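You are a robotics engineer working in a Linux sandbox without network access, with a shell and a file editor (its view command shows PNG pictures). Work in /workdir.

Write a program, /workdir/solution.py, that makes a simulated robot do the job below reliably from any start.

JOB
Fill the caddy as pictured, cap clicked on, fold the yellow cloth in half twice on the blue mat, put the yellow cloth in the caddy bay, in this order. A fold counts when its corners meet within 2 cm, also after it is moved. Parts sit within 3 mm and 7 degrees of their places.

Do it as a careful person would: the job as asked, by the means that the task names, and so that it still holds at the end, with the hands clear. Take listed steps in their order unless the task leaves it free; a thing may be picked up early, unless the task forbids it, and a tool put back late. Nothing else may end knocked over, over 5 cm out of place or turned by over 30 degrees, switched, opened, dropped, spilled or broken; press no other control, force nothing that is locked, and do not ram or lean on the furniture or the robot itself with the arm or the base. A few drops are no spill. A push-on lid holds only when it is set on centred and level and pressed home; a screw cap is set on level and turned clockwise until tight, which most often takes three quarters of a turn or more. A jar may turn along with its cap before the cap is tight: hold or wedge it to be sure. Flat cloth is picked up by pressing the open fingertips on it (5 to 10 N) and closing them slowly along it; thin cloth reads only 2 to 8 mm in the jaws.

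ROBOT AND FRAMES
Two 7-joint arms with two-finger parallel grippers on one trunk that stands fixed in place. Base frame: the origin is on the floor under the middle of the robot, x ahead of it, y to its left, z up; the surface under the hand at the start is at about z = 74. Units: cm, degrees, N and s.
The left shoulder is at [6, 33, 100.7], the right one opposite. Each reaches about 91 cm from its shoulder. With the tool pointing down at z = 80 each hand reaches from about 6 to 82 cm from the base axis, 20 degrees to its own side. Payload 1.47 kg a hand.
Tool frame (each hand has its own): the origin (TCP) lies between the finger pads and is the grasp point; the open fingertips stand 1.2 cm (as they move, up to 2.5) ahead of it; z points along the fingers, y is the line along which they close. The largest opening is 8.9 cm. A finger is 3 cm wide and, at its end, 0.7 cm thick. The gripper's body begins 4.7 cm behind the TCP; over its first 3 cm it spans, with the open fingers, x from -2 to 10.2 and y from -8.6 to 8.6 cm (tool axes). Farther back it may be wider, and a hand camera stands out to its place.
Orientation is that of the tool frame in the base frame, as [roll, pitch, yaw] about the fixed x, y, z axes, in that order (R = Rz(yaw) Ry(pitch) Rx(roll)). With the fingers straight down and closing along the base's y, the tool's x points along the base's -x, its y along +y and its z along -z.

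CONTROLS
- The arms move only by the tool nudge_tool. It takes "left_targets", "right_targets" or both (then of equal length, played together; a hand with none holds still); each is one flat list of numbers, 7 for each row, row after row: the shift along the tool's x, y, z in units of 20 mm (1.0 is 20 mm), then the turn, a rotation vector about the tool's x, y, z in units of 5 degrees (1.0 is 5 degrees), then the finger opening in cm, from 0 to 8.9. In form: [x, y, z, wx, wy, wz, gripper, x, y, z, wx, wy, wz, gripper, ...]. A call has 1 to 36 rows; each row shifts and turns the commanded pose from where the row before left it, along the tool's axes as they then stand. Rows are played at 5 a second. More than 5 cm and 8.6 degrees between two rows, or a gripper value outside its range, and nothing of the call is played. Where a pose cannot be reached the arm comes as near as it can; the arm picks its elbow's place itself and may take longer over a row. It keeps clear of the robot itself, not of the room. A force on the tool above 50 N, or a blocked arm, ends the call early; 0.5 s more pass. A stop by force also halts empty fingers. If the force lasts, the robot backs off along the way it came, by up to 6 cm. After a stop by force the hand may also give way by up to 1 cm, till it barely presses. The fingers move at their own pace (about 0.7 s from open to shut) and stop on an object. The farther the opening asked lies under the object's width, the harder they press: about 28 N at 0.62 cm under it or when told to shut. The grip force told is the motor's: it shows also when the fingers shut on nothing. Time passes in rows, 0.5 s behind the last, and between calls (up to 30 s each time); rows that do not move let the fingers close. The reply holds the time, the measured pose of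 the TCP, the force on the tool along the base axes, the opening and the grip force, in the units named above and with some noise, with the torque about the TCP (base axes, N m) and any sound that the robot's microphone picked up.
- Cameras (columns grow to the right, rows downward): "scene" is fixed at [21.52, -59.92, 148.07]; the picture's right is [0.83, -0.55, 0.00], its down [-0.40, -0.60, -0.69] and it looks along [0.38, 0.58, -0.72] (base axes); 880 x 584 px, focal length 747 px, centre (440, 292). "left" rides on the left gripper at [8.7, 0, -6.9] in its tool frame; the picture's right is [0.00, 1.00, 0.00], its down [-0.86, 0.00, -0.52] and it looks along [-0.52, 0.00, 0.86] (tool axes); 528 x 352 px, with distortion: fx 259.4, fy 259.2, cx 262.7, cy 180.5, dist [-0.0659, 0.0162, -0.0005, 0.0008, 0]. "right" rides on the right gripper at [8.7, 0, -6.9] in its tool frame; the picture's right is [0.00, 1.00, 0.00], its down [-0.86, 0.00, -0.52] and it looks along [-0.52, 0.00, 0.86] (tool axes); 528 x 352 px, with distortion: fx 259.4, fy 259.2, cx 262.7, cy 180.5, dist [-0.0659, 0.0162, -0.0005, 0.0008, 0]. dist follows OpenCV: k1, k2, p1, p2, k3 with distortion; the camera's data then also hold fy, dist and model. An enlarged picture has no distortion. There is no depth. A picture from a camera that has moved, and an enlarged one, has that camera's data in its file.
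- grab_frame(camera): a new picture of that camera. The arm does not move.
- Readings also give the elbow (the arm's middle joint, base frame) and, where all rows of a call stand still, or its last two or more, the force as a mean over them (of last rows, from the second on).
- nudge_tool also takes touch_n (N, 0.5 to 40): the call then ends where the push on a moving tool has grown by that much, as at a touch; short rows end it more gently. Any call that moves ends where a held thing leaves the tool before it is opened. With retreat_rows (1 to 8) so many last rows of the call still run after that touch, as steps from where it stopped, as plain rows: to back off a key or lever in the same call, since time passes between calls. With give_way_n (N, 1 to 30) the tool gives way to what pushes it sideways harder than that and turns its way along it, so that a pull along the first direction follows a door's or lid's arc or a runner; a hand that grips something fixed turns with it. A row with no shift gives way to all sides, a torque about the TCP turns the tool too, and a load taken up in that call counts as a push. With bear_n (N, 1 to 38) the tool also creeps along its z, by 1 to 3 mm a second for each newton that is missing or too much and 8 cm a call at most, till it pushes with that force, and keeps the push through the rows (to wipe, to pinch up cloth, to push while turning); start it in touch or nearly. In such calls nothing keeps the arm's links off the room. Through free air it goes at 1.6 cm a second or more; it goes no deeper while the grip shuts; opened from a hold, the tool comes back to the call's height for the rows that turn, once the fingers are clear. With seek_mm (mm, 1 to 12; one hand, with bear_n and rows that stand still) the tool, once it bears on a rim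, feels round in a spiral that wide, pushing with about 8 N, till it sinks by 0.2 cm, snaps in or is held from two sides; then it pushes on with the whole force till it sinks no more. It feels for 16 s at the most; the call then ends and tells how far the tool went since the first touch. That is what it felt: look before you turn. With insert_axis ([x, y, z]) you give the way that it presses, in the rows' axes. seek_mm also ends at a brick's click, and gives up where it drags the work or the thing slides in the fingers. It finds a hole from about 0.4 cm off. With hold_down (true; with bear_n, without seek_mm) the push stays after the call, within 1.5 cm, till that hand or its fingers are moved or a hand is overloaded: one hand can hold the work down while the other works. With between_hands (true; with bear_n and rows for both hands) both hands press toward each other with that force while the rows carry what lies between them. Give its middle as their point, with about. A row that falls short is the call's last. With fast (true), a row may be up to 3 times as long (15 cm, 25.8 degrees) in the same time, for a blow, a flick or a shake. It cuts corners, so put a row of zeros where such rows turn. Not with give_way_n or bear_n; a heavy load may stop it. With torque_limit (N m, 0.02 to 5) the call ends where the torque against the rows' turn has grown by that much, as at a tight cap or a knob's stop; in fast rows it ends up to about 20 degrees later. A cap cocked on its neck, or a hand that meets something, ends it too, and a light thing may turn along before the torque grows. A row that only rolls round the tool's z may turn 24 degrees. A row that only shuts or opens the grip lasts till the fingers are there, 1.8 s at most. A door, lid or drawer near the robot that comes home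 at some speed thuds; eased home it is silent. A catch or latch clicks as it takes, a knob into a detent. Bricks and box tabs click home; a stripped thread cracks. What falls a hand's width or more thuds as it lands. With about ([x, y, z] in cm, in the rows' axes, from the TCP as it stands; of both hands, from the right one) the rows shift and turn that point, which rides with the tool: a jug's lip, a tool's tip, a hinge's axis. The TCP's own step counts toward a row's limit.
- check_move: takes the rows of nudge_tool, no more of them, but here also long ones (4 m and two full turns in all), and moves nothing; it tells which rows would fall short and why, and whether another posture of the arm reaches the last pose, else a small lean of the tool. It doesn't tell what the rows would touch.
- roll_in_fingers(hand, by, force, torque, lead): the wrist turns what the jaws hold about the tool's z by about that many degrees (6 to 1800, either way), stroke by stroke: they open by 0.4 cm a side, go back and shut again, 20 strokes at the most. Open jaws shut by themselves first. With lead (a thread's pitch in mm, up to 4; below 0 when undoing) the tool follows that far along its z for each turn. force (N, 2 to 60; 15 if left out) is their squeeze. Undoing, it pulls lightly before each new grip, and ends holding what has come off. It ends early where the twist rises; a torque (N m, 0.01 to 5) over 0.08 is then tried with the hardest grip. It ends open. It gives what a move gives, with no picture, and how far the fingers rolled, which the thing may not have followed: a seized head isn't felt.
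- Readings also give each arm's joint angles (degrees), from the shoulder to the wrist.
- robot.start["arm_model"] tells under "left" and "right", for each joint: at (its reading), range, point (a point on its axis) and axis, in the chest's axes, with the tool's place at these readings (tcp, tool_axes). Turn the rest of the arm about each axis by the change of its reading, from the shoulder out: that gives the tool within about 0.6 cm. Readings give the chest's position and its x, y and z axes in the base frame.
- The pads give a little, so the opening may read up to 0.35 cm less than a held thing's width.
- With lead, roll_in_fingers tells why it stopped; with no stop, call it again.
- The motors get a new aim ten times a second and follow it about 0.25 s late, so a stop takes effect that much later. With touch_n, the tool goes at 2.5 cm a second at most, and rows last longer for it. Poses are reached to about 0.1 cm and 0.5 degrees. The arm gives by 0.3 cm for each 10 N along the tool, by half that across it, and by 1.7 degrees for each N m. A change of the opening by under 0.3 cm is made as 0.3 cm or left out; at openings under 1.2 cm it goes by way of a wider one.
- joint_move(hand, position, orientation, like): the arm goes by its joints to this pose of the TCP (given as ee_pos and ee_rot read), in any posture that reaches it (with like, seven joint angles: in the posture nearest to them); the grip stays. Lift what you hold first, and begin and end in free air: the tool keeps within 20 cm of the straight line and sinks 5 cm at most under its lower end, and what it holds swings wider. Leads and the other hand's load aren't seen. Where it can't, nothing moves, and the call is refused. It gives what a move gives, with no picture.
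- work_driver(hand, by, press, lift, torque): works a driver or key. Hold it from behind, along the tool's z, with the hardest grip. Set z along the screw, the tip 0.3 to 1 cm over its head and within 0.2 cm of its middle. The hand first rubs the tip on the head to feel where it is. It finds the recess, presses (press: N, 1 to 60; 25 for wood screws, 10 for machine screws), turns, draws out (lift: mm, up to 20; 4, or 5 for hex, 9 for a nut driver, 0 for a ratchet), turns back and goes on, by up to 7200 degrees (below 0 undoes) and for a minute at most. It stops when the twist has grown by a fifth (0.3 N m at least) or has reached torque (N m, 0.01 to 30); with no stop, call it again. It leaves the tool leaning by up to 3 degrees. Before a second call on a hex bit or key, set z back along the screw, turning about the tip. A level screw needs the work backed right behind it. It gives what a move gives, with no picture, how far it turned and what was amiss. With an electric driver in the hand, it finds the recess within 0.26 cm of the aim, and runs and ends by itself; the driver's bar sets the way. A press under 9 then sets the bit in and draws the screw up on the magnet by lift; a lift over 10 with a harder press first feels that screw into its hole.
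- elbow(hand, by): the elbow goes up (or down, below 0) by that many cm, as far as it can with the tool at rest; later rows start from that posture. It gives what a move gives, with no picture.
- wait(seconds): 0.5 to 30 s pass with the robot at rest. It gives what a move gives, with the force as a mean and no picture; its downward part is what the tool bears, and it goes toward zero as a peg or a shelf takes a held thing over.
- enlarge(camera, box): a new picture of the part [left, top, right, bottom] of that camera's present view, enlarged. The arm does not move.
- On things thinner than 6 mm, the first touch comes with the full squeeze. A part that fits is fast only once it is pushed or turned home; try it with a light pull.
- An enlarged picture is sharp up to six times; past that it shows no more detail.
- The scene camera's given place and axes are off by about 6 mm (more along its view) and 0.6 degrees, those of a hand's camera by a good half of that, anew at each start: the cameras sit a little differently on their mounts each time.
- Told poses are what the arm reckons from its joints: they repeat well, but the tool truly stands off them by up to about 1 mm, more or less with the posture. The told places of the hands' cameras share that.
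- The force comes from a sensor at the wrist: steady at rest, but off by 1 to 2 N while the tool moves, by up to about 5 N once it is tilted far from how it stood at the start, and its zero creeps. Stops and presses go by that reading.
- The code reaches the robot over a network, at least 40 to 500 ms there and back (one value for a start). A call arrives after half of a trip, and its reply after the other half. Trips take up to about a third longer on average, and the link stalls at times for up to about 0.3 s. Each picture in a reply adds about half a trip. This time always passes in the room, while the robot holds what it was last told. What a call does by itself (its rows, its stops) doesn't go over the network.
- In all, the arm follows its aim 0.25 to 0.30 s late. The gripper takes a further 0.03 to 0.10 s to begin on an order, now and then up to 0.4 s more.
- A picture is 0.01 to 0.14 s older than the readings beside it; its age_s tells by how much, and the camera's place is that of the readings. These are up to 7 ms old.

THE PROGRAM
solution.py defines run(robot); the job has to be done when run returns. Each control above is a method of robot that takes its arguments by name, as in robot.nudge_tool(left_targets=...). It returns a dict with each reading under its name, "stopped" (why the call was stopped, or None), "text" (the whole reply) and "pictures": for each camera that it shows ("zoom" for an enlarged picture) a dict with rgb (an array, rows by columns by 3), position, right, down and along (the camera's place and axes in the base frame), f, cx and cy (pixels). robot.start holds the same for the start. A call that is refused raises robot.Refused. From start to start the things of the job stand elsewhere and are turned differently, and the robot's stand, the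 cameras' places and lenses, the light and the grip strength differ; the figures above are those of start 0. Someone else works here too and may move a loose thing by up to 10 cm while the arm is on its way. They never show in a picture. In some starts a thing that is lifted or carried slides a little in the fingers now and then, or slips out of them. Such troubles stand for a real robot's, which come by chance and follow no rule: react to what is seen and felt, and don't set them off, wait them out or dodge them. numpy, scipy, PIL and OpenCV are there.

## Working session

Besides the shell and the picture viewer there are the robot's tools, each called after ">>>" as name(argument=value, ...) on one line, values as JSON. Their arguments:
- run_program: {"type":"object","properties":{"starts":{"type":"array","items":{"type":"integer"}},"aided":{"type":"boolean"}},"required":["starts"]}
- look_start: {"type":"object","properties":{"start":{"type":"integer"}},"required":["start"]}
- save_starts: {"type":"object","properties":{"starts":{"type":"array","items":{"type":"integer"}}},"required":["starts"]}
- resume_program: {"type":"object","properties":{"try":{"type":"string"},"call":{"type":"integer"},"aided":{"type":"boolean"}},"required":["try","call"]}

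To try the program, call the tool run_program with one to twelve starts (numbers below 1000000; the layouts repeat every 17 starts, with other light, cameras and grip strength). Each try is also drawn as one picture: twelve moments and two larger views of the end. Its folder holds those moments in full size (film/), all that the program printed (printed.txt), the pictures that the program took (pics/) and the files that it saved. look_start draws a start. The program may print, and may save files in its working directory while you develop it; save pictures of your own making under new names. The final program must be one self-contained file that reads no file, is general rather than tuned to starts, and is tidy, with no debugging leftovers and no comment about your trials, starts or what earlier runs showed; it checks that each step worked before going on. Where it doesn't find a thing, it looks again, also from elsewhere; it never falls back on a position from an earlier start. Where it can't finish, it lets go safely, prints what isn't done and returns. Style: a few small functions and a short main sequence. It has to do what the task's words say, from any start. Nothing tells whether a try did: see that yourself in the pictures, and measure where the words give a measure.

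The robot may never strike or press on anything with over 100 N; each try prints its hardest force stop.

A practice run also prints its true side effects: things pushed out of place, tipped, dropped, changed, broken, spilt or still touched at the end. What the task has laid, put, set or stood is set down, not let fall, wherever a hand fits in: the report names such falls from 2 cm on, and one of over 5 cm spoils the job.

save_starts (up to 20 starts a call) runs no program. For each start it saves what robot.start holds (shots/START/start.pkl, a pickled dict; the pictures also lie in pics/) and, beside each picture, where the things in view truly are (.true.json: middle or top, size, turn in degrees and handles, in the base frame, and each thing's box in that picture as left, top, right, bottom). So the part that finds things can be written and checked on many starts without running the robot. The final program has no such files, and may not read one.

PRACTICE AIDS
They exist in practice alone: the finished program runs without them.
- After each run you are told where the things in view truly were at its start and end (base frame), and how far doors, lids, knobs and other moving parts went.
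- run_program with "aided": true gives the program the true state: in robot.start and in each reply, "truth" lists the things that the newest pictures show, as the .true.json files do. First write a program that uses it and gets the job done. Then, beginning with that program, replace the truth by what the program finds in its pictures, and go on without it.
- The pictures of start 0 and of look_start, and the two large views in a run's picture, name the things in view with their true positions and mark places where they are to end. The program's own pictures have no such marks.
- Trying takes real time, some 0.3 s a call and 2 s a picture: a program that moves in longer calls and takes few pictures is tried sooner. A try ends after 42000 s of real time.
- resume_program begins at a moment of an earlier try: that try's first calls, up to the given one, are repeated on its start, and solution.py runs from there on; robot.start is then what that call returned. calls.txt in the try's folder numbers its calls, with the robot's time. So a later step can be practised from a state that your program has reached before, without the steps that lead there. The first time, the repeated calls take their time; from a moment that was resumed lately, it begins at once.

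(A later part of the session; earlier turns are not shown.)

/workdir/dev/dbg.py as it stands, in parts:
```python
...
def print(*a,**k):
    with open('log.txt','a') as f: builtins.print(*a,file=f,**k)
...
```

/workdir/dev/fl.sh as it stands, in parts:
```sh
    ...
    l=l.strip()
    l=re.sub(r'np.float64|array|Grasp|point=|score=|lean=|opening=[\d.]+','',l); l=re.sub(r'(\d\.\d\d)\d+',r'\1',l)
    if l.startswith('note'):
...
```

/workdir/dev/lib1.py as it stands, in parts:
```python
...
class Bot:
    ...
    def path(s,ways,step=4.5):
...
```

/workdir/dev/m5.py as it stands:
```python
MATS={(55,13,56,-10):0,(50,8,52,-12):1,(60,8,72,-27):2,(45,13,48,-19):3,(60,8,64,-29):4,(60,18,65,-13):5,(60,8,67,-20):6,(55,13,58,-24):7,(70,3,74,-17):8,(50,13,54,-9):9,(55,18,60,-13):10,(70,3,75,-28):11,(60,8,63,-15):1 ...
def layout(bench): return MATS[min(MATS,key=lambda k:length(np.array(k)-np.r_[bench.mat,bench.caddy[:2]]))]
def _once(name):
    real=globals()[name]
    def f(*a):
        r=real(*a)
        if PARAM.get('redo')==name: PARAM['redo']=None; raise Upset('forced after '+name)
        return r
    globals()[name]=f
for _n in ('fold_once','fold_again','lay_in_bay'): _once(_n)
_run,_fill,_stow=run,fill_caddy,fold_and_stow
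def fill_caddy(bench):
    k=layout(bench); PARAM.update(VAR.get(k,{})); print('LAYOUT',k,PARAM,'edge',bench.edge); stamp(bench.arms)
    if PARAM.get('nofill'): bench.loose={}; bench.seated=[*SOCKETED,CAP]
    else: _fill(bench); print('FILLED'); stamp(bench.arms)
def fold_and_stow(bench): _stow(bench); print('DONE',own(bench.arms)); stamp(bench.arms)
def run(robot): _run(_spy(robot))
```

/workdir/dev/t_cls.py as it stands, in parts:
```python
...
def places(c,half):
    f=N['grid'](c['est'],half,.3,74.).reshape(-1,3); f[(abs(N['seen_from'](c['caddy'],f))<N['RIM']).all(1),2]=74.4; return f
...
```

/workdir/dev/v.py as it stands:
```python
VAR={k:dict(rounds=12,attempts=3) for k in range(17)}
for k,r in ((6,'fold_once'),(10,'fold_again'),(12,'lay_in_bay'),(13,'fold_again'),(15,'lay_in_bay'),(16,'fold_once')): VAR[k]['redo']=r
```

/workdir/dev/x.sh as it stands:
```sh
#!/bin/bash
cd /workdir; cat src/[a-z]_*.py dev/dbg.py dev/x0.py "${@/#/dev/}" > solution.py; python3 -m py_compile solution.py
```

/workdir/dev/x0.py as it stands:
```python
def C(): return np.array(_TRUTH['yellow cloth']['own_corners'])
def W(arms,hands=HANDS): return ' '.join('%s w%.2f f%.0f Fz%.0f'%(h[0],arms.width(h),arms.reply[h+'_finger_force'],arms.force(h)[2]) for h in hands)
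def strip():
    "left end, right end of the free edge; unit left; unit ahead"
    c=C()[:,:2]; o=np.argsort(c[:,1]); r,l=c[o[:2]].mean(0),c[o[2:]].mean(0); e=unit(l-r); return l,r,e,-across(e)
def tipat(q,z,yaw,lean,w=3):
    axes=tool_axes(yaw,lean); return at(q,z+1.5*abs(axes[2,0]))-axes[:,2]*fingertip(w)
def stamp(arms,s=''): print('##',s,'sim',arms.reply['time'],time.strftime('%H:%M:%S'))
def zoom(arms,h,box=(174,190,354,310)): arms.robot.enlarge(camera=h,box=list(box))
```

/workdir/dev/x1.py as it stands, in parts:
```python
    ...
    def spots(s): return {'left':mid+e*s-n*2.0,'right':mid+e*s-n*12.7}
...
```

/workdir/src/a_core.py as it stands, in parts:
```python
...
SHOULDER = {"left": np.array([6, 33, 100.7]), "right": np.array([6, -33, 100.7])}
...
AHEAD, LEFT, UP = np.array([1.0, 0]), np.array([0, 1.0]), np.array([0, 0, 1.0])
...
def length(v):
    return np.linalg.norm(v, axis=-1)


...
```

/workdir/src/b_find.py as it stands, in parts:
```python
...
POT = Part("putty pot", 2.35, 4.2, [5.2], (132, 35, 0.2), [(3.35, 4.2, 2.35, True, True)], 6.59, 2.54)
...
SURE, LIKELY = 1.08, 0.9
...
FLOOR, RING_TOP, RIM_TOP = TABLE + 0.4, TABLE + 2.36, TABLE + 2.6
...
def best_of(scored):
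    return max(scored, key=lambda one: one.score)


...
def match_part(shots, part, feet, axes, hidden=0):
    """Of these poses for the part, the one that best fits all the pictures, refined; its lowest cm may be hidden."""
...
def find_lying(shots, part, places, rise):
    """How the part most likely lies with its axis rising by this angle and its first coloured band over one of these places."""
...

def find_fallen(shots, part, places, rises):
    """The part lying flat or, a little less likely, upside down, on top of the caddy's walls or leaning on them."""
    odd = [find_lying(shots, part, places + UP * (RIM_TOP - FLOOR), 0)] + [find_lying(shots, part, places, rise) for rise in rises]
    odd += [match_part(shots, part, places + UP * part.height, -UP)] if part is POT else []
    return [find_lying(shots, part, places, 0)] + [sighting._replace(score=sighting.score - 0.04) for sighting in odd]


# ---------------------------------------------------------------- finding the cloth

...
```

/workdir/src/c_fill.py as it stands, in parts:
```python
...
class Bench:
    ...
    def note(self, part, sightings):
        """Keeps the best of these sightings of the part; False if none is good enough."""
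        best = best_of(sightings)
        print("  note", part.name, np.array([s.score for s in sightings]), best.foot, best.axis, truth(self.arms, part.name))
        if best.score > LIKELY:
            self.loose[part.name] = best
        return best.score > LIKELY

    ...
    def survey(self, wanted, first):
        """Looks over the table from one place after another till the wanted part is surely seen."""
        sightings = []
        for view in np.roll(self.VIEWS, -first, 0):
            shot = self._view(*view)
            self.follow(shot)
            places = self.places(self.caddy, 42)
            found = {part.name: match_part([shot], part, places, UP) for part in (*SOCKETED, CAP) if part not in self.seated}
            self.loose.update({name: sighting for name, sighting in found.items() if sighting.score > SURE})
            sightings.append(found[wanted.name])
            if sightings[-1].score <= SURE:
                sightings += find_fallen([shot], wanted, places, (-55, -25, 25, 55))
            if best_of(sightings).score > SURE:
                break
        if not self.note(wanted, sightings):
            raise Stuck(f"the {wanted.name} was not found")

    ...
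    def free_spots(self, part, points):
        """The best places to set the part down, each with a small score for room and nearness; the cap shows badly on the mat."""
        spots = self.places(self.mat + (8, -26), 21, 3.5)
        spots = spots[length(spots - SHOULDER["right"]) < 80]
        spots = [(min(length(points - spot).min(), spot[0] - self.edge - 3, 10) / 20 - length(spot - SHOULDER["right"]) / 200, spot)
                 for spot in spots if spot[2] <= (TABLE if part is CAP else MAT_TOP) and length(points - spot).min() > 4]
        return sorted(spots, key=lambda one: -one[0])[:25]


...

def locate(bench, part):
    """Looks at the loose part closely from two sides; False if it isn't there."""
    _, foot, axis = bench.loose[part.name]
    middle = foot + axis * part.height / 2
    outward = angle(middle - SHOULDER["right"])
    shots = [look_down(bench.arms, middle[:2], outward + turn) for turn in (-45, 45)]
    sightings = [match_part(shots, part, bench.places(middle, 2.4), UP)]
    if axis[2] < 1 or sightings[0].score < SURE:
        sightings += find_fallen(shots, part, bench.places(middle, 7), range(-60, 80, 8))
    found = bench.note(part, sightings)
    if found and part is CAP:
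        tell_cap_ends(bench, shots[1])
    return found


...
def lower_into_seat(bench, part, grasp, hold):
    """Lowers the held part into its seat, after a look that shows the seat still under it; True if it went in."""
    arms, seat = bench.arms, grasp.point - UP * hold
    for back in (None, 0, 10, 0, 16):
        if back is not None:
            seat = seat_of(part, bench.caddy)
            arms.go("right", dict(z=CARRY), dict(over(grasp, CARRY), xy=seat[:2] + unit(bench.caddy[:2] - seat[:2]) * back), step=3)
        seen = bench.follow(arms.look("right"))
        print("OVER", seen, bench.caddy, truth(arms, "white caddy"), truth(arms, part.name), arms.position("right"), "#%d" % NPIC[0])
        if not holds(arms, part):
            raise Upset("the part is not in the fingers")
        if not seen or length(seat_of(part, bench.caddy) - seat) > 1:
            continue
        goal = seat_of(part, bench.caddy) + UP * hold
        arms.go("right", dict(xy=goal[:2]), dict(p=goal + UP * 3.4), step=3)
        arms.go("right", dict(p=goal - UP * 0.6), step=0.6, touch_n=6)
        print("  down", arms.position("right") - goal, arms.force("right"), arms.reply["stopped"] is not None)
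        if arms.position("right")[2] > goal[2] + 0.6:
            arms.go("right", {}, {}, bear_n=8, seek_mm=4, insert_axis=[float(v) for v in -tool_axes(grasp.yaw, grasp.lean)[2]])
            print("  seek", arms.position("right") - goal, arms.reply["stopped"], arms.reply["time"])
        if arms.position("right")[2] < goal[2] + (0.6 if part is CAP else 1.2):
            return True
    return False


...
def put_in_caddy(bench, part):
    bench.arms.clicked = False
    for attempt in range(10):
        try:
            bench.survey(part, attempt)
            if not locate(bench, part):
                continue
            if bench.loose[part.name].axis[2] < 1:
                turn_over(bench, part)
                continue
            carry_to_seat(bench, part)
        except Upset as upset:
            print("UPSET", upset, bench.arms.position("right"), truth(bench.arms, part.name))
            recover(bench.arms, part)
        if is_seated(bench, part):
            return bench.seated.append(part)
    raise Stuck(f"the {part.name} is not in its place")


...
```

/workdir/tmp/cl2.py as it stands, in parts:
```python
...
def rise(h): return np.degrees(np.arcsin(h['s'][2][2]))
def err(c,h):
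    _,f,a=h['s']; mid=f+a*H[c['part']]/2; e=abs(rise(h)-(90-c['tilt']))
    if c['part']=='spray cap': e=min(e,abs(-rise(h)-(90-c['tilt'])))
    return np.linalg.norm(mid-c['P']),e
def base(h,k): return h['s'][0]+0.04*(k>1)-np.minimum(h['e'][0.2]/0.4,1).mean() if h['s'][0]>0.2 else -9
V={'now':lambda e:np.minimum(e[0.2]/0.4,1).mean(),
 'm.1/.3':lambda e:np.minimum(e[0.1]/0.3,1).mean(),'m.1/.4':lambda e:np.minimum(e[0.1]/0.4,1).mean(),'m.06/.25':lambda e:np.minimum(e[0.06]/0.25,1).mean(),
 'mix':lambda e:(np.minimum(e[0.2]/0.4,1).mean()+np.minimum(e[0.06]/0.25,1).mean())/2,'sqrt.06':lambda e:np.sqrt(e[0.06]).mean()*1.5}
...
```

```bash
cd /workdir; cat >> tmp/cl2.py <<'E'
print('----')
for c in R:
    S=np.array([h['s'][0]+0.04*(k>1) for k,h in enumerate(c['hyp'])]); E=np.array([err(c,h) for h in c['hyp']])
    if 8<c['tilt']<86 or 94<c['tilt']<170 or max(S[:2])<1.1 or abs(S[0]-S[1])<0.1: k=2+S[2:].argmax(); print(c['run'][-2:],c['part'],c['tilt'],c['P'][2],S[:2],'odd %.2f'%S[k],'rise %.0f'%rise(c['hyp'][k]),E[k],'plain err',E[S[:2].argmax()])
E
python3 tmp/cl2.py | sed -n '/----/,$p'; grep -h -A4 "^STAND" runs/047_*/log.txt | grep -E "STAND|set down|UPSET" | sed -E 's/np.float64//g; s/array//g' | awk '/STAND/{printf "\n%s %s ", $3,$4; match($0,/lean=\([^)]*\)/); printf "%s", substr($0,RSTART,RLENGTH); next} {printf " | %s", substr($0,1,60)}' | grep " 90 " | cut -c1-110
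```

```text
----
17 spray cap 180 75.4 [1.28 1.19] odd 1.22 rise 76 [ 0.27 14.  ] plain err [0.08 0.  ]
18 dust brush 89 75.0 [1.   1.06] odd 1.07 rise -4 [0.4 5. ] plain err [0.06 1.  ]
19 screen spray 0 79.3 [1.09 0.  ] odd 0.85 rise 68 [ 0.81 22.  ] plain err [0.11 0.  ]
19 spray cap 0 75.4 [1.21 1.16] odd 1.20 rise -60 [ 0.54 30.  ] plain err [0.11 0.  ]
19 spray cap 90 75.5 [0.98 1.02] odd 1.07 rise 36 [ 0.39 36.  ] plain err [0.23 0.  ]
19 spray cap 90 75.5 [0.97 1.05] odd 1.09 rise -12 [ 0.08 12.  ] plain err [0.2 0. ]
19 spray cap 90 75.5 [0.99 1.02] odd 1.08 rise 12 [ 0.07 12.  ] plain err [0.21 0.  ]
20 spray cap 90 75.5 [0.95 1.01] odd 1.06 rise 36 [ 0.4 36. ] plain err [0.4 0. ]
20 spray cap 90 75.5 [0.96 0.99] odd 1.02 rise 60 [ 0.73 60.  ] plain err [0.37 0.  ]
20 spray cap 90 75.5 [0.98 1.03] odd 1.08 rise 28 [ 0.32 28.  ] plain err [0.33 0.  ]
20 spray cap 90 75.5 [0.96 1.04] odd 1.07 rise -44 [ 0.45 44.  ] plain err [0.2 0. ]
25 swab tube 108 77.0 [0.82 1.01] odd 1.25 rise -12 [0.57 6.  ] plain err [ 1.35 18.  ]
33 screen spray 0 79.3 [1.09 0.  ] odd 0.87 rise 68 [ 0.46 22.  ] plain err [0.07 0.  ]
40 spray cap 0 75.4 [1.25 1.16] odd 1.17 rise -4 [ 0.06 86.  ] plain err [0.06 0.  ]
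42 spray cap 0 75.4 [1.21 1.12] odd 1.20 rise 76 [ 0.33 14.  ] plain err [0.06 0.  ]
46 screen spray 0 79.3 [1.04 0.  ] odd 0.83 rise 76 [ 0.28 14.  ] plain err [0.16 0.  ]
47 spray cap 0 75.4 [1.2  1.14] odd 1.16 rise -4 [ 0.14 86.  ] plain err [0.07 0.  ]
48 putty pot 89 76.7 [0.71 1.09] odd 1.07 rise 4 [0.19 3.  ] plain err [0.17 1.  ]
50 spray cap 0 75.4 [1.26 1.17] odd 1.17 rise -4 [ 0.06 86.  ] plain err [0.07 0.  ]
11 swab tube 70 76.9 [0.76 0.92] odd 1.25 rise 20 [0.22 0.  ] plain err [ 1.52 20.  ]
11 spray cap 0 75.8 [1.22 1.13] odd 1.19 rise 76 [ 0.4 14. ] plain err [0.07 0.  ]
12 screen spray 0 79.3 [1.09 0.  ] odd 0.81 rise 68 [ 0.49 22.  ] plain err [0.09 0.  ]
12 spray cap 180 75.4 [1.25 1.16] odd 1.16 rise 4 [ 0.11 86.  ] plain err [0.06 0.  ]
16 screen spray 0 79.3 [1.02 0.  ] odd 0.83 rise 68 [ 0.4 22. ] plain err [0.06 0.  ]
16 spray cap 0 75.4 [1.26 1.16] odd 1.17 rise 76 [ 0.38 14.  ] plain err [0.03 0.  ]
t2 screen spray 0 79.4 [1.1 0. ] odd 0.88 rise 68 [ 0.93 22.  ] plain err [0.18 0.  ]
t2 spray cap 180 75.4 [1.26 1.19] odd 1.20 rise -4 [ 0.12 86.  ] plain err [0.05 0.  ]
t8 putty pot 43 77.7 [1.02 0.95] odd 1.28 rise 52 [0.24 5.  ] plain err [ 1.51 43.  ]
t8 dust brush 82 77.1 [0.95 0.97] odd 1.12 rise 0 [0.55 8.  ] plain err [3.53 8.  ]
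t8 screen spray 0 79.3 [1.09 0.  ] odd 0.84 rise 76 [ 0.69 14.  ] plain err [0.11 0.  ]
t8 spray cap 0 75.4 [1.23 1.15] odd 1.21 rise 76 [ 0.3 14. ] plain err [0.13 0.  ]
tube 90 lean=([30.  , 51.96]) | UPSET stopped in row 10 (right hand): the held thing left th
spray 90 lean=([-30.,  -0.]) | UPSET the hand met something [ 48.79 -33.88  78.3 ] [[44.1, 
spray 90 lean=([-29.97,  -1.4 ]) |   set down [-0.02 -0.03 -0.11] 3.33
tube 90 lean=([  4.93, -29.59]) | UPSET the part is not in the fingers [63.34 -6.96 77.32] [[6
tube 90 lean=([  4.52, -29.66]) |   set down [ 0.09 -0.1  -0.03] 2.49
tube 90 lean=([15.  , 25.98]) |   set down [ 0.    0.04 -0.07] 2.52
pot 90 lean=([ -0.77, -29.99]) |   set down [ 0.01 -0.02 -0.08] 4.56
tube 90 lean=([14.64, 26.19]) |   set down [ 0.02 -0.01 -0.21] 2.44
spray 90 lean=([59.99,  0.84]) |   set down [0.03 0.07 0.12] 3.36
pot 90 lean=([9.67, 2.53]) |   set down [0.05 0.08 0.16] 4.6
tube 90 lean=([  4.93, -29.59]) |   set down [-0.05  0.03 -0.08] 2.44
brush 90 lean=([-14.15, -26.46]) |   set down [0.04 0.07 0.16] 1.76
spray 90 lean=([-22.8, -19.5]) |   set down [ 0.1   0.02 -0.12] 3.35
```

```bash
cd /workdir; cat >> tmp/cl2.py <<'E'
print('====')
V['sq.1']=lambda e:np.sqrt(np.minimum(e[0.1],0.5)).mean()*1.4
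V['min2']=lambda e:np.minimum(np.minimum(e[0.2]/0.4,e[0.06]/0.2),1).mean()
V['m.14']=lambda e:np.minimum(e[0.14]/0.35,1).mean()
V['m.06/.4']=lambda e:np.minimum(e[0.06]/0.4,1).mean()
for n,f in V.items():
    D=np.array([(abs(c['tilt']-90)<10,f(c['hyp'][0]['e'])+base(c['hyp'][0],0)-f(c['hyp'][1]['e'])-base(c['hyp'][1],1)) for c in R if c['part']=='spray cap'])
    print(n,'standing',np.sort(D[D[:,0]==0,1])[:5],'lying',np.sort(D[D[:,0]==1,1])[::-1][:9])
E
python3 tmp/cl2.py | sed -n '/====/,$p'
```

```text
====
now standing [0.05 0.06 0.06 0.08 0.08] lying [-0.03 -0.03 -0.04 -0.05 -0.07 -0.08 -0.09 -0.11 -0.15]
m.1/.3 standing [0.1  0.12 0.14 0.16 0.17] lying [-0.03 -0.05 -0.06 -0.07 -0.09 -0.14 -0.16 -0.18 -0.19]
m.1/.4 standing [0.12 0.14 0.17 0.21 0.21] lying [-0.04 -0.05 -0.07 -0.07 -0.11 -0.15 -0.17 -0.17 -0.23]
m.06/.25 standing [0.11 0.16 0.19 0.21 0.22] lying [-0.05 -0.05 -0.09 -0.12 -0.15 -0.18 -0.18 -0.19 -0.21]
mix standing [0.09 0.12 0.13 0.13 0.16] lying [-0.04 -0.05 -0.08 -0.08 -0.09 -0.13 -0.13 -0.16 -0.17]
sqrt.06 standing [0.12 0.13 0.17 0.18 0.18] lying [-0.03 -0.04 -0.05 -0.1  -0.11 -0.15 -0.17 -0.19 -0.21]
sq.1 standing [0.07 0.1  0.1  0.14 0.14] lying [-0.02 -0.02 -0.04 -0.05 -0.08 -0.09 -0.12 -0.14 -0.16]
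min2 standing [0.11 0.14 0.17 0.19 0.19] lying [-0.03 -0.04 -0.07 -0.09 -0.11 -0.16 -0.17 -0.17 -0.18]
m.14 standing [0.08 0.1  0.1  0.11 0.14] lying [-0.02 -0.04 -0.05 -0.06 -0.06 -0.1  -0.12 -0.16 -0.19]
m.06/.4 standing [0.13 0.18 0.19 0.2  0.23] lying [-0.04 -0.04 -0.08 -0.11 -0.12 -0.16 -0.19 -0.21 -0.21]
```

```bash
cd /workdir; cat > tmp/e4.py <<'E'
import sys; sys.path.insert(0,'dev'); from ed import *
s=open(B).read(); i=s.index('def find_fallen'); j=s.index('# ---------------------------------------------------------------- finding the cloth')
open(B,'w').write(s[:i]+'''def find_part(shots, part, places, rises):
    """The part standing or lying flat or, less likely, upside down, on top of the caddy's walls or leaning on them."""
    plain = best_of([match_part(shots, part, places, UP), find_lying(shots, part, places, 0)])
    if plain.score > SURE:
        return plain
    odd = [find_lying(shots, part, places, way * rise) for rise in rises for way in (1, -1)]
    odd += [find_lying(shots, part, places + UP * (RIM_TOP - FLOOR), 0)]
    odd += [match_part(shots, part, places + UP * part.height, -UP)] if part is POT else []
    return best_of([plain] + [sighting._replace(score=sighting.score - 0.1) for sighting in odd])


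'''+s[j:])
sub(C,'''            sightings.append(found[wanted.name])
            if sightings[-1].score <= SURE:
                sightings += find_fallen([shot], wanted, places, (-55, -25, 25, 55))
''','''            sightings.append(found[wanted.name] if found[wanted.name].score > SURE else find_part([shot], wanted, places, (25, 55)))
''')
sub(C,'''def locate(bench, part):''','''def locate(bench, part, swing):''')
sub(C,"outward + turn) for turn in (-45, 45)]","outward + swing + turn) for turn in (-45, 45)]")
sub(C,'''    sightings = [match_part(shots, part, bench.places(middle, 2.4), UP)]
    if axis[2] < 1 or sightings[0].score < SURE:
        sightings += find_fallen(shots, part, bench.places(middle, 7), range(-60, 80, 8))
    found = bench.note(part, sightings)
''','''    found = bench.note(part, [find_part(shots, part, bench.places(middle, 7), range(12, 80, 8))])
''')
sub(C,"if not locate(bench, part):","if not locate(bench, part, (0, 30, -30)[attempt % 3]):")
sub(C,"for back in (None, 0, 10, 0, 16):","for back in (None, 0, 10, 16):")
sub(C,'''        spots = spots[length(spots - SHOULDER["right"]) < 80]
''','''        spots = spots[(length(spots - SHOULDER["right"]) < 80) & (spots[:, 0] > self.edge + 10)]
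''')
sub(C,"min(length(points - spot).min(), spot[0] - self.edge - 3, 10)","min(length(points - spot).min(), spot[0] - self.edge - 5, 10)")
E
python3 tmp/e4.py; echo "VAR={k:dict(rounds=12,attempts=2) for k in range(17)}" > dev/v.py; dev/x.sh v.py m5.py
```

```text
(no output)
```

>>> run_program(starts=[51,53,54,56,57,58,59,60,61,62,63,65], aided=true)

```text
start 51: the program ran to its end; ended at 873 s after 419 calls; force stops 0; side effects: none; picture: runs/048_start51/film.png
truly, at the start (base frame, cm): white caddy middle [55.7, -9.9, 75.4], turned 7.0 degrees; screen spray middle [49.9, -32.0, 79.3], turned -61.0 degrees; dust brush middle [41.4, -20.9, 78.4], turned -99.0 degrees; swab tube middle [66.5, -30.2, 78.0], turned 61.0 degrees; cleaning putty pot middle [38.6, -13.2, 76.1], turned -60.0 degrees; spray cap middle [43.7, -30.2, 75.4], turned -171.0 degrees; yellow cloth middle [59.8, 38.1, 75.8], its own corners [[63.4, 43.1, 74.1], [55.2, 40.1, 74.1], [53.0, 28.9, 74.2], [70.9, 39.2, 74.1]], 27% lying open; blue mat top [55.2, 13.5, 74.1], turned -90.0 degrees; caddy bay top [56.1, -13.4, 74.5], turned 7.0 degrees; white charging lead middle [47.6, -41.5, 74.2]; wide white plug middle [59.0, -38.8, 74.4], turned -90.0 degrees; slim white plug middle [59.0, -44.2, 74.4], turned -90.0 degrees; blue cased phone middle [73.2, -40.1, 78.9], turned -90.0 degrees
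truly, at the end (base frame, cm): white caddy middle [55.6, -10.0, 75.4], turned 8.0 degrees; screen spray middle [47.2, -1.4, 79.8], turned -60.0 degrees; dust brush middle [51.7, -0.8, 79.0], turned -139.0 degrees; swab tube middle [55.6, -0.3, 78.6], turned 91.0 degrees; cleaning putty pot middle [60.9, 0.3, 76.6], turned -60.0 degrees; spray cap middle [47.2, -1.4, 84.2], turned -160.0 degrees; yellow cloth middle [55.5, -13.9, 75.3], its own corners [[50.3, -21.1, 75.1], [49.1, -20.6, 75.6], [50.0, -20.5, 75.3], [50.0, -21.4, 75.2]], 24% lying open; blue mat top [55.2, 13.5, 74.1], turned -90.0 degrees; caddy bay top [56.1, -13.5, 74.5], turned 8.0 degrees; marker pen middle [19.0, 63.6, 86.9], turned 5.0 degrees; white charging lead middle [47.6, -41.5, 74.2]; black charging lead middle [47.6, -52.5, 74.2]; desk fan middle [17.1, 84.1, 105.9], turned -10.0 degrees; blue cased phone middle [73.2, -40.1, 78.9], turned -90.0 degrees

start 53: the program ran to its end; ended at 522 s after 243 calls; force stops 0; side effects: none; picture: runs/048_start53/film.png
truly, at the start (base frame, cm): white caddy middle [71.5, -26.7, 75.3], turned 90.0 degrees; screen spray middle [50.6, -35.0, 79.3], turned 127.0 degrees; dust brush middle [51.7, -14.4, 78.4], turned -119.0 degrees; swab tube middle [51.9, -19.1, 78.0], turned 110.0 degrees; cleaning putty pot middle [46.2, -15.1, 76.1], turned -90.0 degrees; spray cap middle [52.1, -25.4, 75.4], turned -150.0 degrees; yellow cloth middle [62.4, 31.7, 75.7], its own corners [[65.4, 38.8, 74.5], [58.8, 32.9, 74.1], [58.2, 20.0, 74.2], [72.8, 32.6, 74.1]], 25% lying open; blue mat top [60.2, 8.5, 74.1], turned -90.0 degrees; caddy bay top [75.0, -26.7, 74.4], turned 90.0 degrees; white charging lead middle [52.6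, -46.5, 74.2]; wide white plug middle [64.0, -43.8, 74.4], turned -90.0 degrees
truly, at the end (base frame, cm): white caddy middle [71.6, -26.8, 75.3], turned 90.0 degrees; screen spray middle [62.0, -33.9, 79.7], turned 168.0 degrees; dust brush middle [62.0, -29.4, 78.8], turned -79.0 degrees; swab tube middle [62.0, -25.5, 78.4], turned 109.0 degrees; cleaning putty pot middle [62.0, -20.2, 76.5], turned -60.0 degrees; spray cap middle [62.0, -33.9, 84.0], turned -135.0 degrees; yellow cloth middle [75.5, -27.1, 74.8], its own corners [[68.6, -20.2, 74.7], [68.7, -20.2, 75.5], [69.3, -20.3, 76.2], [68.6, -20.1, 74.5]], 25% lying open; blue mat top [60.2, 8.5, 74.1], turned -90.0 degrees; caddy bay top [75.1, -26.8, 74.4], turned 90.0 degrees; marker pen middle [24.0, 58.6, 86.9], turned 5.0 degrees; desk fan speed dial middle [20.8, 72.2, 90.7], turned to 0.0 degrees (shut 0.0, open 120.0); desk fan vanes middle [21.3, 75.0, 112.5], turned to 0.0 degrees (shut 0.0, open 180.0); desk fan middle [22.1, 79.1, 105.9], turned -10.0 degrees; ink pad middle [5.0, 63.6, 86.8], turned 0.0 degrees; white charging lead middle [52.6, -46.5, 74.2]; wide white plug middle [64.0, -43.8, 74.4], turned -90.0 degrees
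truly, parts that move: desk fan speed dial turns from 0 (shut) to 120 (open) degrees: 0 at the start, 0 to 0 on the way, 0 at the end; desk fan vanes turns from 0 (shut) to 180 (open) degrees: 0 at the start, 0 to 0 on the way, 0 at the end

start 54: the program ran to its end; ended at 433 s after 220 calls; force stops 0; side effects: none; picture: runs/048_start54/film.png
truly, at the start (base frame, cm): white caddy middle [47.9, -19.4, 75.3], turned -88.0 degrees; screen spray middle [35.5, -35.0, 79.3], turned -30.0 degrees; dust brush middle [31.2, -22.0, 78.4], turned -90.0 degrees; swab tube middle [29.4, -14.8, 78.0], turned -55.0 degrees; cleaning putty pot middle [28.9, -27.8, 76.1], turned -117.0 degrees; spray cap middle [43.3, -35.9, 75.4], turned 68.0 degrees; yellow cloth middle [48.3, 37.9, 75.4], its own corners [[53.7, 42.8, 74.1], [44.8, 40.5, 74.1], [37.4, 30.2, 74.2], [58.9, 34.9, 74.1]], 29% lying open; blue mat top [45.2, 13.5, 74.1], turned -90.0 degrees; caddy bay top [44.4, -19.5, 74.4], turned -88.0 degrees; caddy leaflet middle [74.9, 12.5, 87.3], turned -91.0 degrees; wide white plug middle [49.0, -38.8, 74.4], turned -90.0 degrees; white charging lead middle [37.6, -41.5, 74.2]
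truly, at the end (base frame, cm): white caddy middle [48.0, -19.4, 75.3], turned -88.0 degrees; screen spray middle [57.3, -11.9, 79.7], turned 11.0 degrees; dust brush middle [57.5, -16.5, 78.8], turned -51.0 degrees; swab tube middle [57.6, -20.4, 78.4], turned -84.0 degrees; cleaning putty pot middle [57.8, -25.6, 76.5], turned -157.0 degrees; spray cap middle [57.3, -11.9, 84.0], turned 98.0 degrees; yellow cloth middle [44.2, -19.2, 74.8], its own corners [[37.1, -26.5, 74.9], [37.6, -26.1, 75.1], [37.4, -25.6, 75.2], [37.3, -26.4, 74.5]], 26% lying open; blue mat top [45.2, 13.5, 74.1], turned -90.0 degrees; caddy bay top [44.5, -19.5, 74.4], turned -88.0 degrees; wide white plug middle [49.0, -38.8, 74.4], turned -90.0 degrees; white charging lead middle [37.6, -41.5, 74.2]; slim white plug middle [49.0, -44.2, 74.4], turned -90.0 degrees; blue cased phone middle [63.2, -40.1, 78.9], turned -90.0 degrees; wide black plug middle [49.0, -49.8, 74.4], turned -90.0 degrees; black charging lead middle [37.6, -52.5, 74.2]; red cased phone middle [63.2, -50.5, 78.9], turned -90.0 degrees

start 56: the program ran to its end; ended at 427 s after 179 calls; force stops 0; side effects: none; picture: runs/048_start56/film.png
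truly, at the start (base frame, cm): white caddy middle [64.8, -13.2, 75.3], turned -93.0 degrees; screen spray middle [43.5, -29.3, 79.3], turned 145.0 degrees; dust brush middle [46.2, -22.3, 78.4], turned -58.0 degrees; swab tube middle [50.4, -27.8, 78.0], turned -115.0 degrees; cleaning putty pot middle [44.9, -10.1, 76.1], turned -86.0 degrees; spray cap middle [44.2, -16.3, 75.4], turned 38.0 degrees; yellow cloth middle [63.7, 51.4, 75.7], its own corners [[68.3, 56.6, 74.4], [60.3, 53.7, 74.1], [55.5, 42.0, 74.6], [74.6, 50.2, 74.1]], 27% lying open; blue mat top [60.2, 18.5, 74.1], turned -90.0 degrees; caddy bay top [61.3, -13.0, 74.4], turned -93.0 degrees; white charging lead middle [52.6, -36.5, 74.2]; wide white plug middle [64.0, -33.8, 74.4], turned -90.0 degrees; slim white plug middle [64.0, -39.2, 74.4], turned -90.0 degrees
truly, at the end (base frame, cm): white caddy middle [65.5, -14.5, 75.3], turned -96.0 degrees; screen spray middle [43.5, -29.3, 79.3], turned 145.0 degrees; dust brush middle [72.9, -13.8, 76.2], turned 3.0 degrees; swab tube middle [74.8, -16.8, 78.4], turned -53.0 degrees; cleaning putty pot middle [74.3, -22.1, 76.5], turned 172.0 degrees; spray cap middle [44.2, -16.3, 75.4], turned 38.0 degrees; yellow cloth middle [63.7, 51.4, 75.7], its own corners [[68.3, 56.6, 74.4], [60.3, 53.7, 74.1], [55.5, 42.0, 74.6], [74.6, 50.2, 74.1]], 27% lying open; blue mat top [60.2, 18.5, 74.1], turned -90.0 degrees; caddy bay top [62.0, -14.2, 74.4], turned -96.0 degrees; white charging lead middle [52.6, -36.5, 74.2]; wide white plug middle [64.0, -33.8, 74.4], turned -90.0 degrees; black charging lead middle [52.6, -47.5, 74.2]; slim white plug middle [64.0, -39.2, 74.4], turned -90.0 degrees; wide black plug middle [64.0, -44.8, 74.4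], turned -90.0 degrees

start 57: the program ran to its end; ended at 597 s after 281 calls; force stops 0; side effects: none; picture: runs/048_start57/film.png
truly, at the start (base frame, cm): white caddy middle [66.6, -19.5, 75.4], turned -169.0 degrees; screen spray middle [61.3, -39.1, 79.3], turned 94.0 degrees; dust brush middle [51.4, -25.6, 78.4], turned -75.0 degrees; swab tube middle [43.9, -28.2, 78.0], turned -127.0 degrees; cleaning putty pot middle [46.3, -18.1, 76.1], turned -99.0 degrees; spray cap middle [54.3, -40.4, 75.4], turned -72.0 degrees; yellow cloth middle [56.4, 31.2, 75.6], its own corners [[56.1, 37.7, 74.4], [53.2, 29.9, 74.1], [57.8, 18.9, 74.7], [65.1, 39.0, 74.1]], 26% lying open; blue mat top [60.2, 8.5, 74.1], turned -90.0 degrees; caddy bay top [65.9, -16.1, 74.5], turned -169.0 degrees; white charging lead middle [52.6, -46.5, 74.2]; caddy leaflet middle [89.8, 6.5, 87.3], turned -90.0 degrees; wide white plug middle [64.0, -43.8, 74.4], turned -90.0 degrees
truly, at the end (base frame, cm): white caddy middle [66.6, -19.5, 75.4], turned -169.0 degrees; screen spray middle [75.4, -27.7, 79.7], turned 105.0 degrees; dust brush middle [71.0, -28.6, 78.8], turned -105.0 degrees; swab tube middle [67.1, -29.3, 78.4], turned -147.0 degrees; cleaning putty pot middle [61.9, -30.2, 76.5], turned -129.0 degrees; spray cap middle [75.4, -27.7, 84.1], turned -62.0 degrees; yellow cloth middle [55.9, 12.1, 74.4], its own corners [[41.5, 26.7, 74.3], [43.1, -0.4, 76.9], [65.2, -2.7, 74.9], [65.0, 26.4, 74.6]], 87% lying open; blue mat top [60.2, 8.5, 74.1], turned -90.0 degrees; caddy bay top [66.0, -16.1, 74.5], turned -169.0 degrees; marker pen middle [24.0, 58.6, 86.9], turned 5.0 degrees; desk fan speed dial middle [20.8, 72.2, 90.7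], turned to 0.0 degrees (shut 0.0, open 120.0); desk fan vanes middle [21.3, 75.0, 112.5], turned to 0.0 degrees (shut 0.0, open 180.0); desk fan middle [22.1, 79.1, 105.9], turned -10.0 degrees; ink pad middle [5.0, 63.6, 86.8], turned 0.0 degrees; white charging lead middle [52.6, -46.5, 74.2]; wide white plug middle [64.0, -43.8, 74.4], turned -90.0 degrees
truly, parts that move: desk fan speed dial turns from 0 (shut) to 120 (open) degrees: 0 at the start, 0 to 0 on the way, 0 at the end; desk fan vanes turns from 0 (shut) to 180 (open) degrees: 0 at the start, 0 to 0 on the way, 0 at the end

start 58: the program ran to its end; ended at 715 s after 301 calls; force stops 0; side effects: none; picture: runs/048_start58/film.png
truly, at the start (base frame, cm): white caddy middle [57.5, -23.6, 75.3], turned 90.0 degrees; screen spray middle [67.4, -9.0, 79.3], turned 37.0 degrees; dust brush middle [39.3, -22.4, 78.4], turned -72.0 degrees; swab tube middle [38.8, -27.5, 78.0], turned -95.0 degrees; cleaning putty pot middle [38.6, -12.7, 76.1], turned -159.0 degrees; spray cap middle [40.1, -34.3, 75.4], turned -26.0 degrees; yellow cloth middle [59.1, 39.0, 75.7], its own corners [[60.0, 46.0, 74.2], [54.9, 39.1, 74.1], [58.1, 26.1, 74.2], [68.3, 43.5, 74.1]], 26% lying open; blue mat top [55.2, 13.5, 74.1], turned -90.0 degrees; caddy bay top [61.0, -23.6, 74.4], turned 90.0 degrees; white charging lead middle [47.6, -41.5, 74.2]; wide white plug middle [59.0, -38.8, 74.4], turned -90.0 degrees
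truly, at the end (base frame, cm): white caddy middle [57.5, -23.6, 75.3], turned 91.0 degrees; screen spray middle [48.0, -30.9, 79.7], turned 37.0 degrees; dust brush middle [48.0, -26.3, 78.8], turned -32.0 degrees; swab tube middle [47.9, -22.5, 78.4], turned -74.0 degrees; cleaning putty pot middle [47.9, -17.2, 76.5], turned -179.0 degrees; spray cap middle [48.0, -30.9, 84.0], turned -115.0 degrees; yellow cloth middle [61.0, -23.5, 74.8], its own corners [[54.8, -17.2, 76.1], [54.7, -16.0, 75.9], [55.1, -16.2, 74.8], [55.8, -15.4, 74.5]], 27% lying open; blue mat top [55.2, 13.5, 74.1], turned -90.0 degrees; caddy bay top [61.0, -23.6, 74.4], turned 91.0 degrees; marker pen middle [19.0, 63.6, 86.9], turned 5.0 degrees; white charging lead middle [47.6, -41.5, 74.2]; wide white plug middle [59.0, -38.8, 74.4], turned -90.0 degrees; slim white plug middle [59.0, -44.2, 74.4], turned -90.0 degrees; black charging lead middle [47.6, -52.5, 74.2]; desk fan middle [17.1, 84.1, 105.9], turned -10.0 degrees; wide black plug middle [59.0, -49.8, 74.4], turned -90.0 degrees

start 59: the program ran to its end; ended at 633 s after 280 calls; force stops 0; side effects: none; picture: runs/048_start59/film.png
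truly, at the start (base frame, cm): white caddy middle [74.5, -17.4, 75.4], turned -172.0 degrees; screen spray middle [60.0, -42.5, 79.3], turned 134.0 degrees; dust brush middle [56.6, -29.3, 78.4], turned -128.0 degrees; swab tube middle [53.4, -40.6, 78.0], turned -23.0 degrees; cleaning putty pot middle [58.9, -19.3, 76.1], turned -179.0 degrees; spray cap middle [83.0, -37.7, 75.4], turned 76.0 degrees; yellow cloth middle [74.4, 23.8, 75.7], its own corners [[79.6, 29.6, 74.7], [70.9, 26.5, 74.1], [64.3, 13.8, 74.2], [85.1, 21.1, 74.2]], 29% lying open; blue mat top [70.2, 3.5, 74.1], turned -90.0 degrees; caddy bay top [74.0, -13.9, 74.6], turned -172.0 degrees; white charging lead middle [62.6, -51.5, 74.2]; wide white plug middle [74.0, -48.8, 74.4], turned -90.0 degrees; slim white plug middle [74.0, -54.2, 74.4], turned -90.0 degrees
truly, at the end (base frame, cm): white caddy middle [74.6, -17.5, 75.4], turned -172.0 degrees; screen spray middle [82.9, -26.0, 79.8], turned 129.0 degrees; dust brush middle [78.5, -26.7, 78.9], turned -148.0 degrees; swab tube middle [74.6, -27.2, 78.4], turned -3.0 degrees; cleaning putty pot middle [69.4, -28.0, 76.5], turned -174.0 degrees; spray cap middle [82.9, -26.1, 84.1], turned 114.0 degrees; yellow cloth middle [74.1, -13.9, 75.0], its own corners [[67.5, -21.4, 74.8], [67.9, -21.4, 75.5], [68.3, -20.6, 75.8], [67.3, -21.1, 74.7]], 26% lying open; blue mat top [70.2, 3.5, 74.1], turned -90.0 degrees; caddy bay top [74.0, -14.0, 74.6], turned -172.0 degrees; desk fan middle [32.1, 74.1, 105.9], turned -10.0 degrees

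start 60: the program ran to its end; ended at 568 s after 238 calls; force stops 0; side effects: none; picture: runs/048_start60/film.png
truly, at the start (base frame, cm): white caddy middle [53.7, -9.4, 75.4], turned 176.0 degrees; screen spray middle [39.8, -29.0, 79.3], turned 63.0 degrees; dust brush middle [37.0, -15.8, 78.4], turned -107.0 degrees; swab tube middle [35.9, -22.1, 78.0], turned -57.0 degrees; cleaning putty pot middle [35.2, -10.5, 76.1], turned -87.0 degrees; spray cap middle [55.8, -30.6, 75.4], turned 45.0 degrees; yellow cloth middle [47.3, 41.6, 75.9], its own corners [[52.0, 47.0, 74.1], [44.3, 44.3, 74.1], [40.1, 30.7, 75.1], [58.0, 41.9, 74.1]], 25% lying open; blue mat top [50.2, 13.5, 74.1], turned -90.0 degrees; caddy bay top [53.9, -5.9, 74.6], turned 176.0 degrees; caddy leaflet middle [78.8, 11.8, 87.3], turned -90.0 degrees
truly, at the end (base frame, cm): white caddy middle [53.7, -9.4, 75.4], turned 176.0 degrees; screen spray middle [60.1, -19.5, 79.7], turned 46.0 degrees; dust brush middle [55.7, -19.3, 78.8], turned -167.0 degrees; swab tube middle [51.7, -18.9, 78.4], turned -116.0 degrees; cleaning putty pot middle [46.5, -18.6, 76.5], turned -107.0 degrees; spray cap middle [60.1, -19.6, 84.1], turned 72.0 degrees; yellow cloth middle [54.0, -5.8, 74.9], its own corners [[45.9, -11.8, 74.8], [46.4, -11.8, 75.1], [46.3, -11.5, 75.5], [46.1, -11.6, 74.6]], 26% lying open; blue mat top [50.2, 13.5, 74.1], turned -90.0 degrees; caddy bay top [53.9, -5.9, 74.6], turned 176.0 degrees; white charging lead middle [42.6, -41.5, 74.2]; wide white plug middle [54.0, -38.8, 74.4], turned -90.0 degrees; slim white plug middle [54.0, -44.2, 74.4], turned -90.0 degrees; blue cased phone middle [68.2, -40.1, 78.9], turned -90.0 degrees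; wide black plug middle [54.0, -49.8, 74.4], turned -90.0 degrees; black charging lead middle [42.6, -52.5, 74.2]; slim black plug middle [54.0, -55.2, 74.4], turned -90.0 degrees

start 61: the program ran to its end; ended at 460 s after 220 calls; force stops 0; side effects: none; picture: runs/048_start61/film.png
truly, at the start (base frame, cm): white caddy middle [59.7, -13.3, 75.3], turned -90.0 degrees; screen spray middle [46.5, -29.4, 79.3], turned 103.0 degrees; dust brush middle [40.1, -18.7, 78.4], turned -79.0 degrees; swab tube middle [42.2, -23.1, 78.0], turned 81.0 degrees; cleaning putty pot middle [40.8, -11.4, 76.1], turned -3.0 degrees; spray cap middle [39.2, -4.8, 75.4], turned 154.0 degrees; yellow cloth middle [53.9, 44.8, 75.7], its own corners [[57.8, 49.8, 74.1], [50.7, 47.4, 74.1], [44.6, 37.2, 74.2], [65.9, 43.9, 74.1]], 28% lying open; blue mat top [55.2, 18.5, 74.1], turned -90.0 degrees; caddy bay top [56.2, -13.3, 74.4], turned -90.0 degrees; white charging lead middle [47.6, -36.5, 74.2]; wide white plug middle [59.0, -33.8, 74.4], turned -90.0 degrees; slim white plug middle [59.0, -39.2, 74.4], turned -90.0 degrees; blue cased phone middle [73.2, -35.1, 78.9], turned -90.0 degrees; black charging lead middle [47.6, -47.5, 74.2]
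truly, at the end (base frame, cm): white caddy middle [59.8, -13.3, 75.3], turned -90.0 degrees; screen spray middle [69.4, -6.2, 79.7], turned 134.0 degrees; dust brush middle [69.4, -10.7, 78.8], turned -50.0 degrees; swab tube middle [69.3, -14.6, 78.4], turned 70.0 degrees; cleaning putty pot middle [69.4, -19.8, 76.5], turned -23.0 degrees; spray cap middle [69.4, -6.2, 84.0], turned 140.0 degrees; yellow cloth middle [56.3, -13.3, 74.9], its own corners [[48.7, -19.7, 74.6], [49.1, -19.5, 75.2], [49.2, -19.0, 75.8], [48.7, -19.5, 74.5]], 26% lying open; blue mat top [55.2, 18.5, 74.1], turned -90.0 degrees; caddy bay top [56.3, -13.3, 74.4], turned -90.0 degrees; white charging lead middle [47.6, -36.5, 74.2]; black charging lead middle [47.6, -47.5, 74.2]; blue cased phone middle [73.2, -35.1, 78.9], turned -90.0 degrees

start 62: the program ran to its end; ended at 222 s after 108 calls; force stops 0; side effects: none; picture: runs/048_start62/film.png
truly, at the start (base frame, cm): white caddy middle [74.7, -28.3, 75.3], turned -90.0 degrees; screen spray middle [62.8, -43.4, 79.3], turned -25.0 degrees; dust brush middle [56.2, -32.0, 78.4], turned -90.0 degrees; swab tube middle [53.4, -27.6, 78.0], turned 25.0 degrees; cleaning putty pot middle [55.0, -21.2, 76.1], turned -150.0 degrees; spray cap middle [55.0, -37.2, 75.4], turned -67.0 degrees; yellow cloth middle [73.0, 25.7, 75.7], its own corners [[73.8, 33.2, 74.1], [68.7, 26.3, 74.1], [68.9, 14.8, 74.2], [82.0, 29.2, 74.1]], 26% lying open; blue mat top [70.2, 3.5, 74.1], turned -90.0 degrees; caddy bay top [71.2, -28.3, 74.4], turned -90.0 degrees
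truly, at the end (base frame, cm): white caddy middle [74.9, -28.3, 75.3], turned -90.0 degrees; screen spray middle [84.5, -21.3, 79.7], turned -46.0 degrees; dust brush middle [84.5, -25.8, 78.8], turned -70.0 degrees; swab tube middle [84.5, -29.7, 78.4], turned -66.0 degrees; cleaning putty pot middle [84.4, -35.0, 76.5], turned -39.0 degrees; spray cap middle [84.5, -21.3, 84.0], turned -55.0 degrees; yellow cloth middle [73.0, 25.7, 75.7], its own corners [[73.8, 33.2, 74.1], [68.7, 26.3, 74.1], [68.9, 14.8, 74.2], [82.0, 29.2, 74.1]], 26% lying open; blue mat top [70.2, 3.5, 74.1], turned -90.0 degrees; caddy bay top [71.4, -28.3, 74.4], turned -90.0 degrees; marker pen middle [34.0, 53.6, 86.9], turned 5.0 degrees; desk fan speed dial middle [30.8, 67.2, 90.7], turned to 0.0 degrees (shut 0.0, open 120.0); desk fan middle [32.1, 74.1, 105.9], turned -10.0 degrees
truly, parts that move: desk fan speed dial turns from 0 (shut) to 120 (open) degrees: 0 at the start, 0 to 0 on the way, 0 at the end; desk fan vanes turns from 0 (shut) to 180 (open) degrees: 0 at the start, 0 to 0 on the way, 0 at the end

start 63: the program ran to its end; ended at 579 s after 262 calls; force stops 0; side effects: none; picture: runs/048_start63/film.png
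truly, at the start (base frame, cm): white caddy middle [63.4, -15.2, 75.4], turned -14.0 degrees; screen spray middle [48.7, -37.6, 79.3], turned -39.0 degrees; dust brush middle [46.2, -32.0, 78.4], turned -116.0 degrees; swab tube middle [56.0, -39.3, 78.0], turned 64.0 degrees; cleaning putty pot middle [46.5, -14.3, 76.1], turned 7.0 degrees; spray cap middle [41.6, -35.9, 75.4], turned 101.0 degrees; yellow cloth middle [66.9, 32.5, 75.8], its own corners [[68.9, 39.8, 74.8], [63.6, 32.9, 74.1], [62.6, 21.4, 74.2], [76.7, 35.1, 74.1]], 24% lying open; blue mat top [60.2, 8.5, 74.1], turned -90.0 degrees; caddy bay top [62.5, -18.6, 74.5], turned -14.0 degrees
truly, at the end (base frame, cm): white caddy middle [63.3, -15.3, 75.4], turned -16.0 degrees; screen spray middle [59.1, -4.1, 79.8], turned -48.0 degrees; dust brush middle [63.4, -5.4, 79.0], turned 152.0 degrees; swab tube middle [67.1, -6.4, 78.6], turned 92.0 degrees; cleaning putty pot middle [72.3, -7.9, 76.6], turned -4.0 degrees; spray cap middle [59.1, -4.1, 84.2], turned 93.0 degrees; yellow cloth middle [62.8, -18.9, 74.9], its own corners [[54.4, -22.8, 75.3], [54.0, -23.3, 75.1], [53.4, -22.8, 74.8], [54.0, -23.0, 74.6]], 27% lying open; blue mat top [60.2, 8.5, 74.1], turned -90.0 degrees; caddy bay top [62.4, -18.6, 74.5], turned -16.0 degrees; desk fan vanes middle [21.3, 75.0, 112.5], turned to 0.0 degrees (shut 0.0, open 180.0); desk fan middle [22.1, 79.1, 105.9], turned -10.0 degrees; white charging lead middle [52.6, -46.5, 74.2]; wide white plug middle [64.0, -43.8, 74.4], turned -90.0 degrees; slim white plug middle [64.0, -49.2, 74.4], turned -90.0 degrees
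truly, parts that move: desk fan vanes turns from 0 (shut) to 180 (open) degrees: 0 at the start, 0 to 0 on the way, 0 at the end

start 65: the program ran to its end; ended at 519 s after 227 calls; force stops 0; side effects: none; picture: runs/048_start65/film.png
truly, at the start (base frame, cm): white caddy middle [74.7, -18.3, 75.3], turned -90.0 degrees; screen spray middle [72.1, -32.1, 79.3], turned -104.0 degrees; dust brush middle [54.4, -22.5, 78.4], turned -67.0 degrees; swab tube middle [55.5, -17.7, 78.0], turned -111.0 degrees; cleaning putty pot middle [55.2, -10.3, 76.1], turned -42.0 degrees; spray cap middle [57.3, -30.6, 75.4], turned -116.0 degrees; yellow cloth middle [66.6, 41.4, 75.8], its own corners [[69.8, 47.4, 74.5], [62.2, 43.2, 74.1], [60.2, 30.7, 76.1], [78.2, 41.8, 74.2]], 27% lying open; blue mat top [70.2, 13.5, 74.1], turned -90.0 degrees; caddy bay top [71.2, -18.3, 74.4], turned -90.0 degrees
truly, at the end (base frame, cm): white caddy middle [74.7, -18.3, 75.3], turned -90.0 degrees; screen spray middle [84.3, -11.2, 79.7], turned -133.0 degrees; dust brush middle [84.3, -15.6, 78.8], turned -57.0 degrees; swab tube middle [84.3, -19.6, 78.4], turned 9.0 degrees; cleaning putty pot middle [84.3, -24.9, 76.5], turned 8.0 degrees; spray cap middle [84.3, -11.2, 84.0], turned -105.0 degrees; yellow cloth middle [71.0, -18.0, 74.9], its own corners [[64.6, -24.9, 74.5], [64.7, -24.7, 74.7], [64.4, -24.3, 75.3], [65.2, -24.8, 74.5]], 25% lying open; blue mat top [70.2, 13.5, 74.1], turned -90.0 degrees; caddy bay top [71.2, -18.3, 74.4], turned -90.0 degrees; desk fan middle [32.1, 84.1, 105.9], turned -10.0 degrees; white charging lead middle [62.6, -41.5, 74.2]
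```

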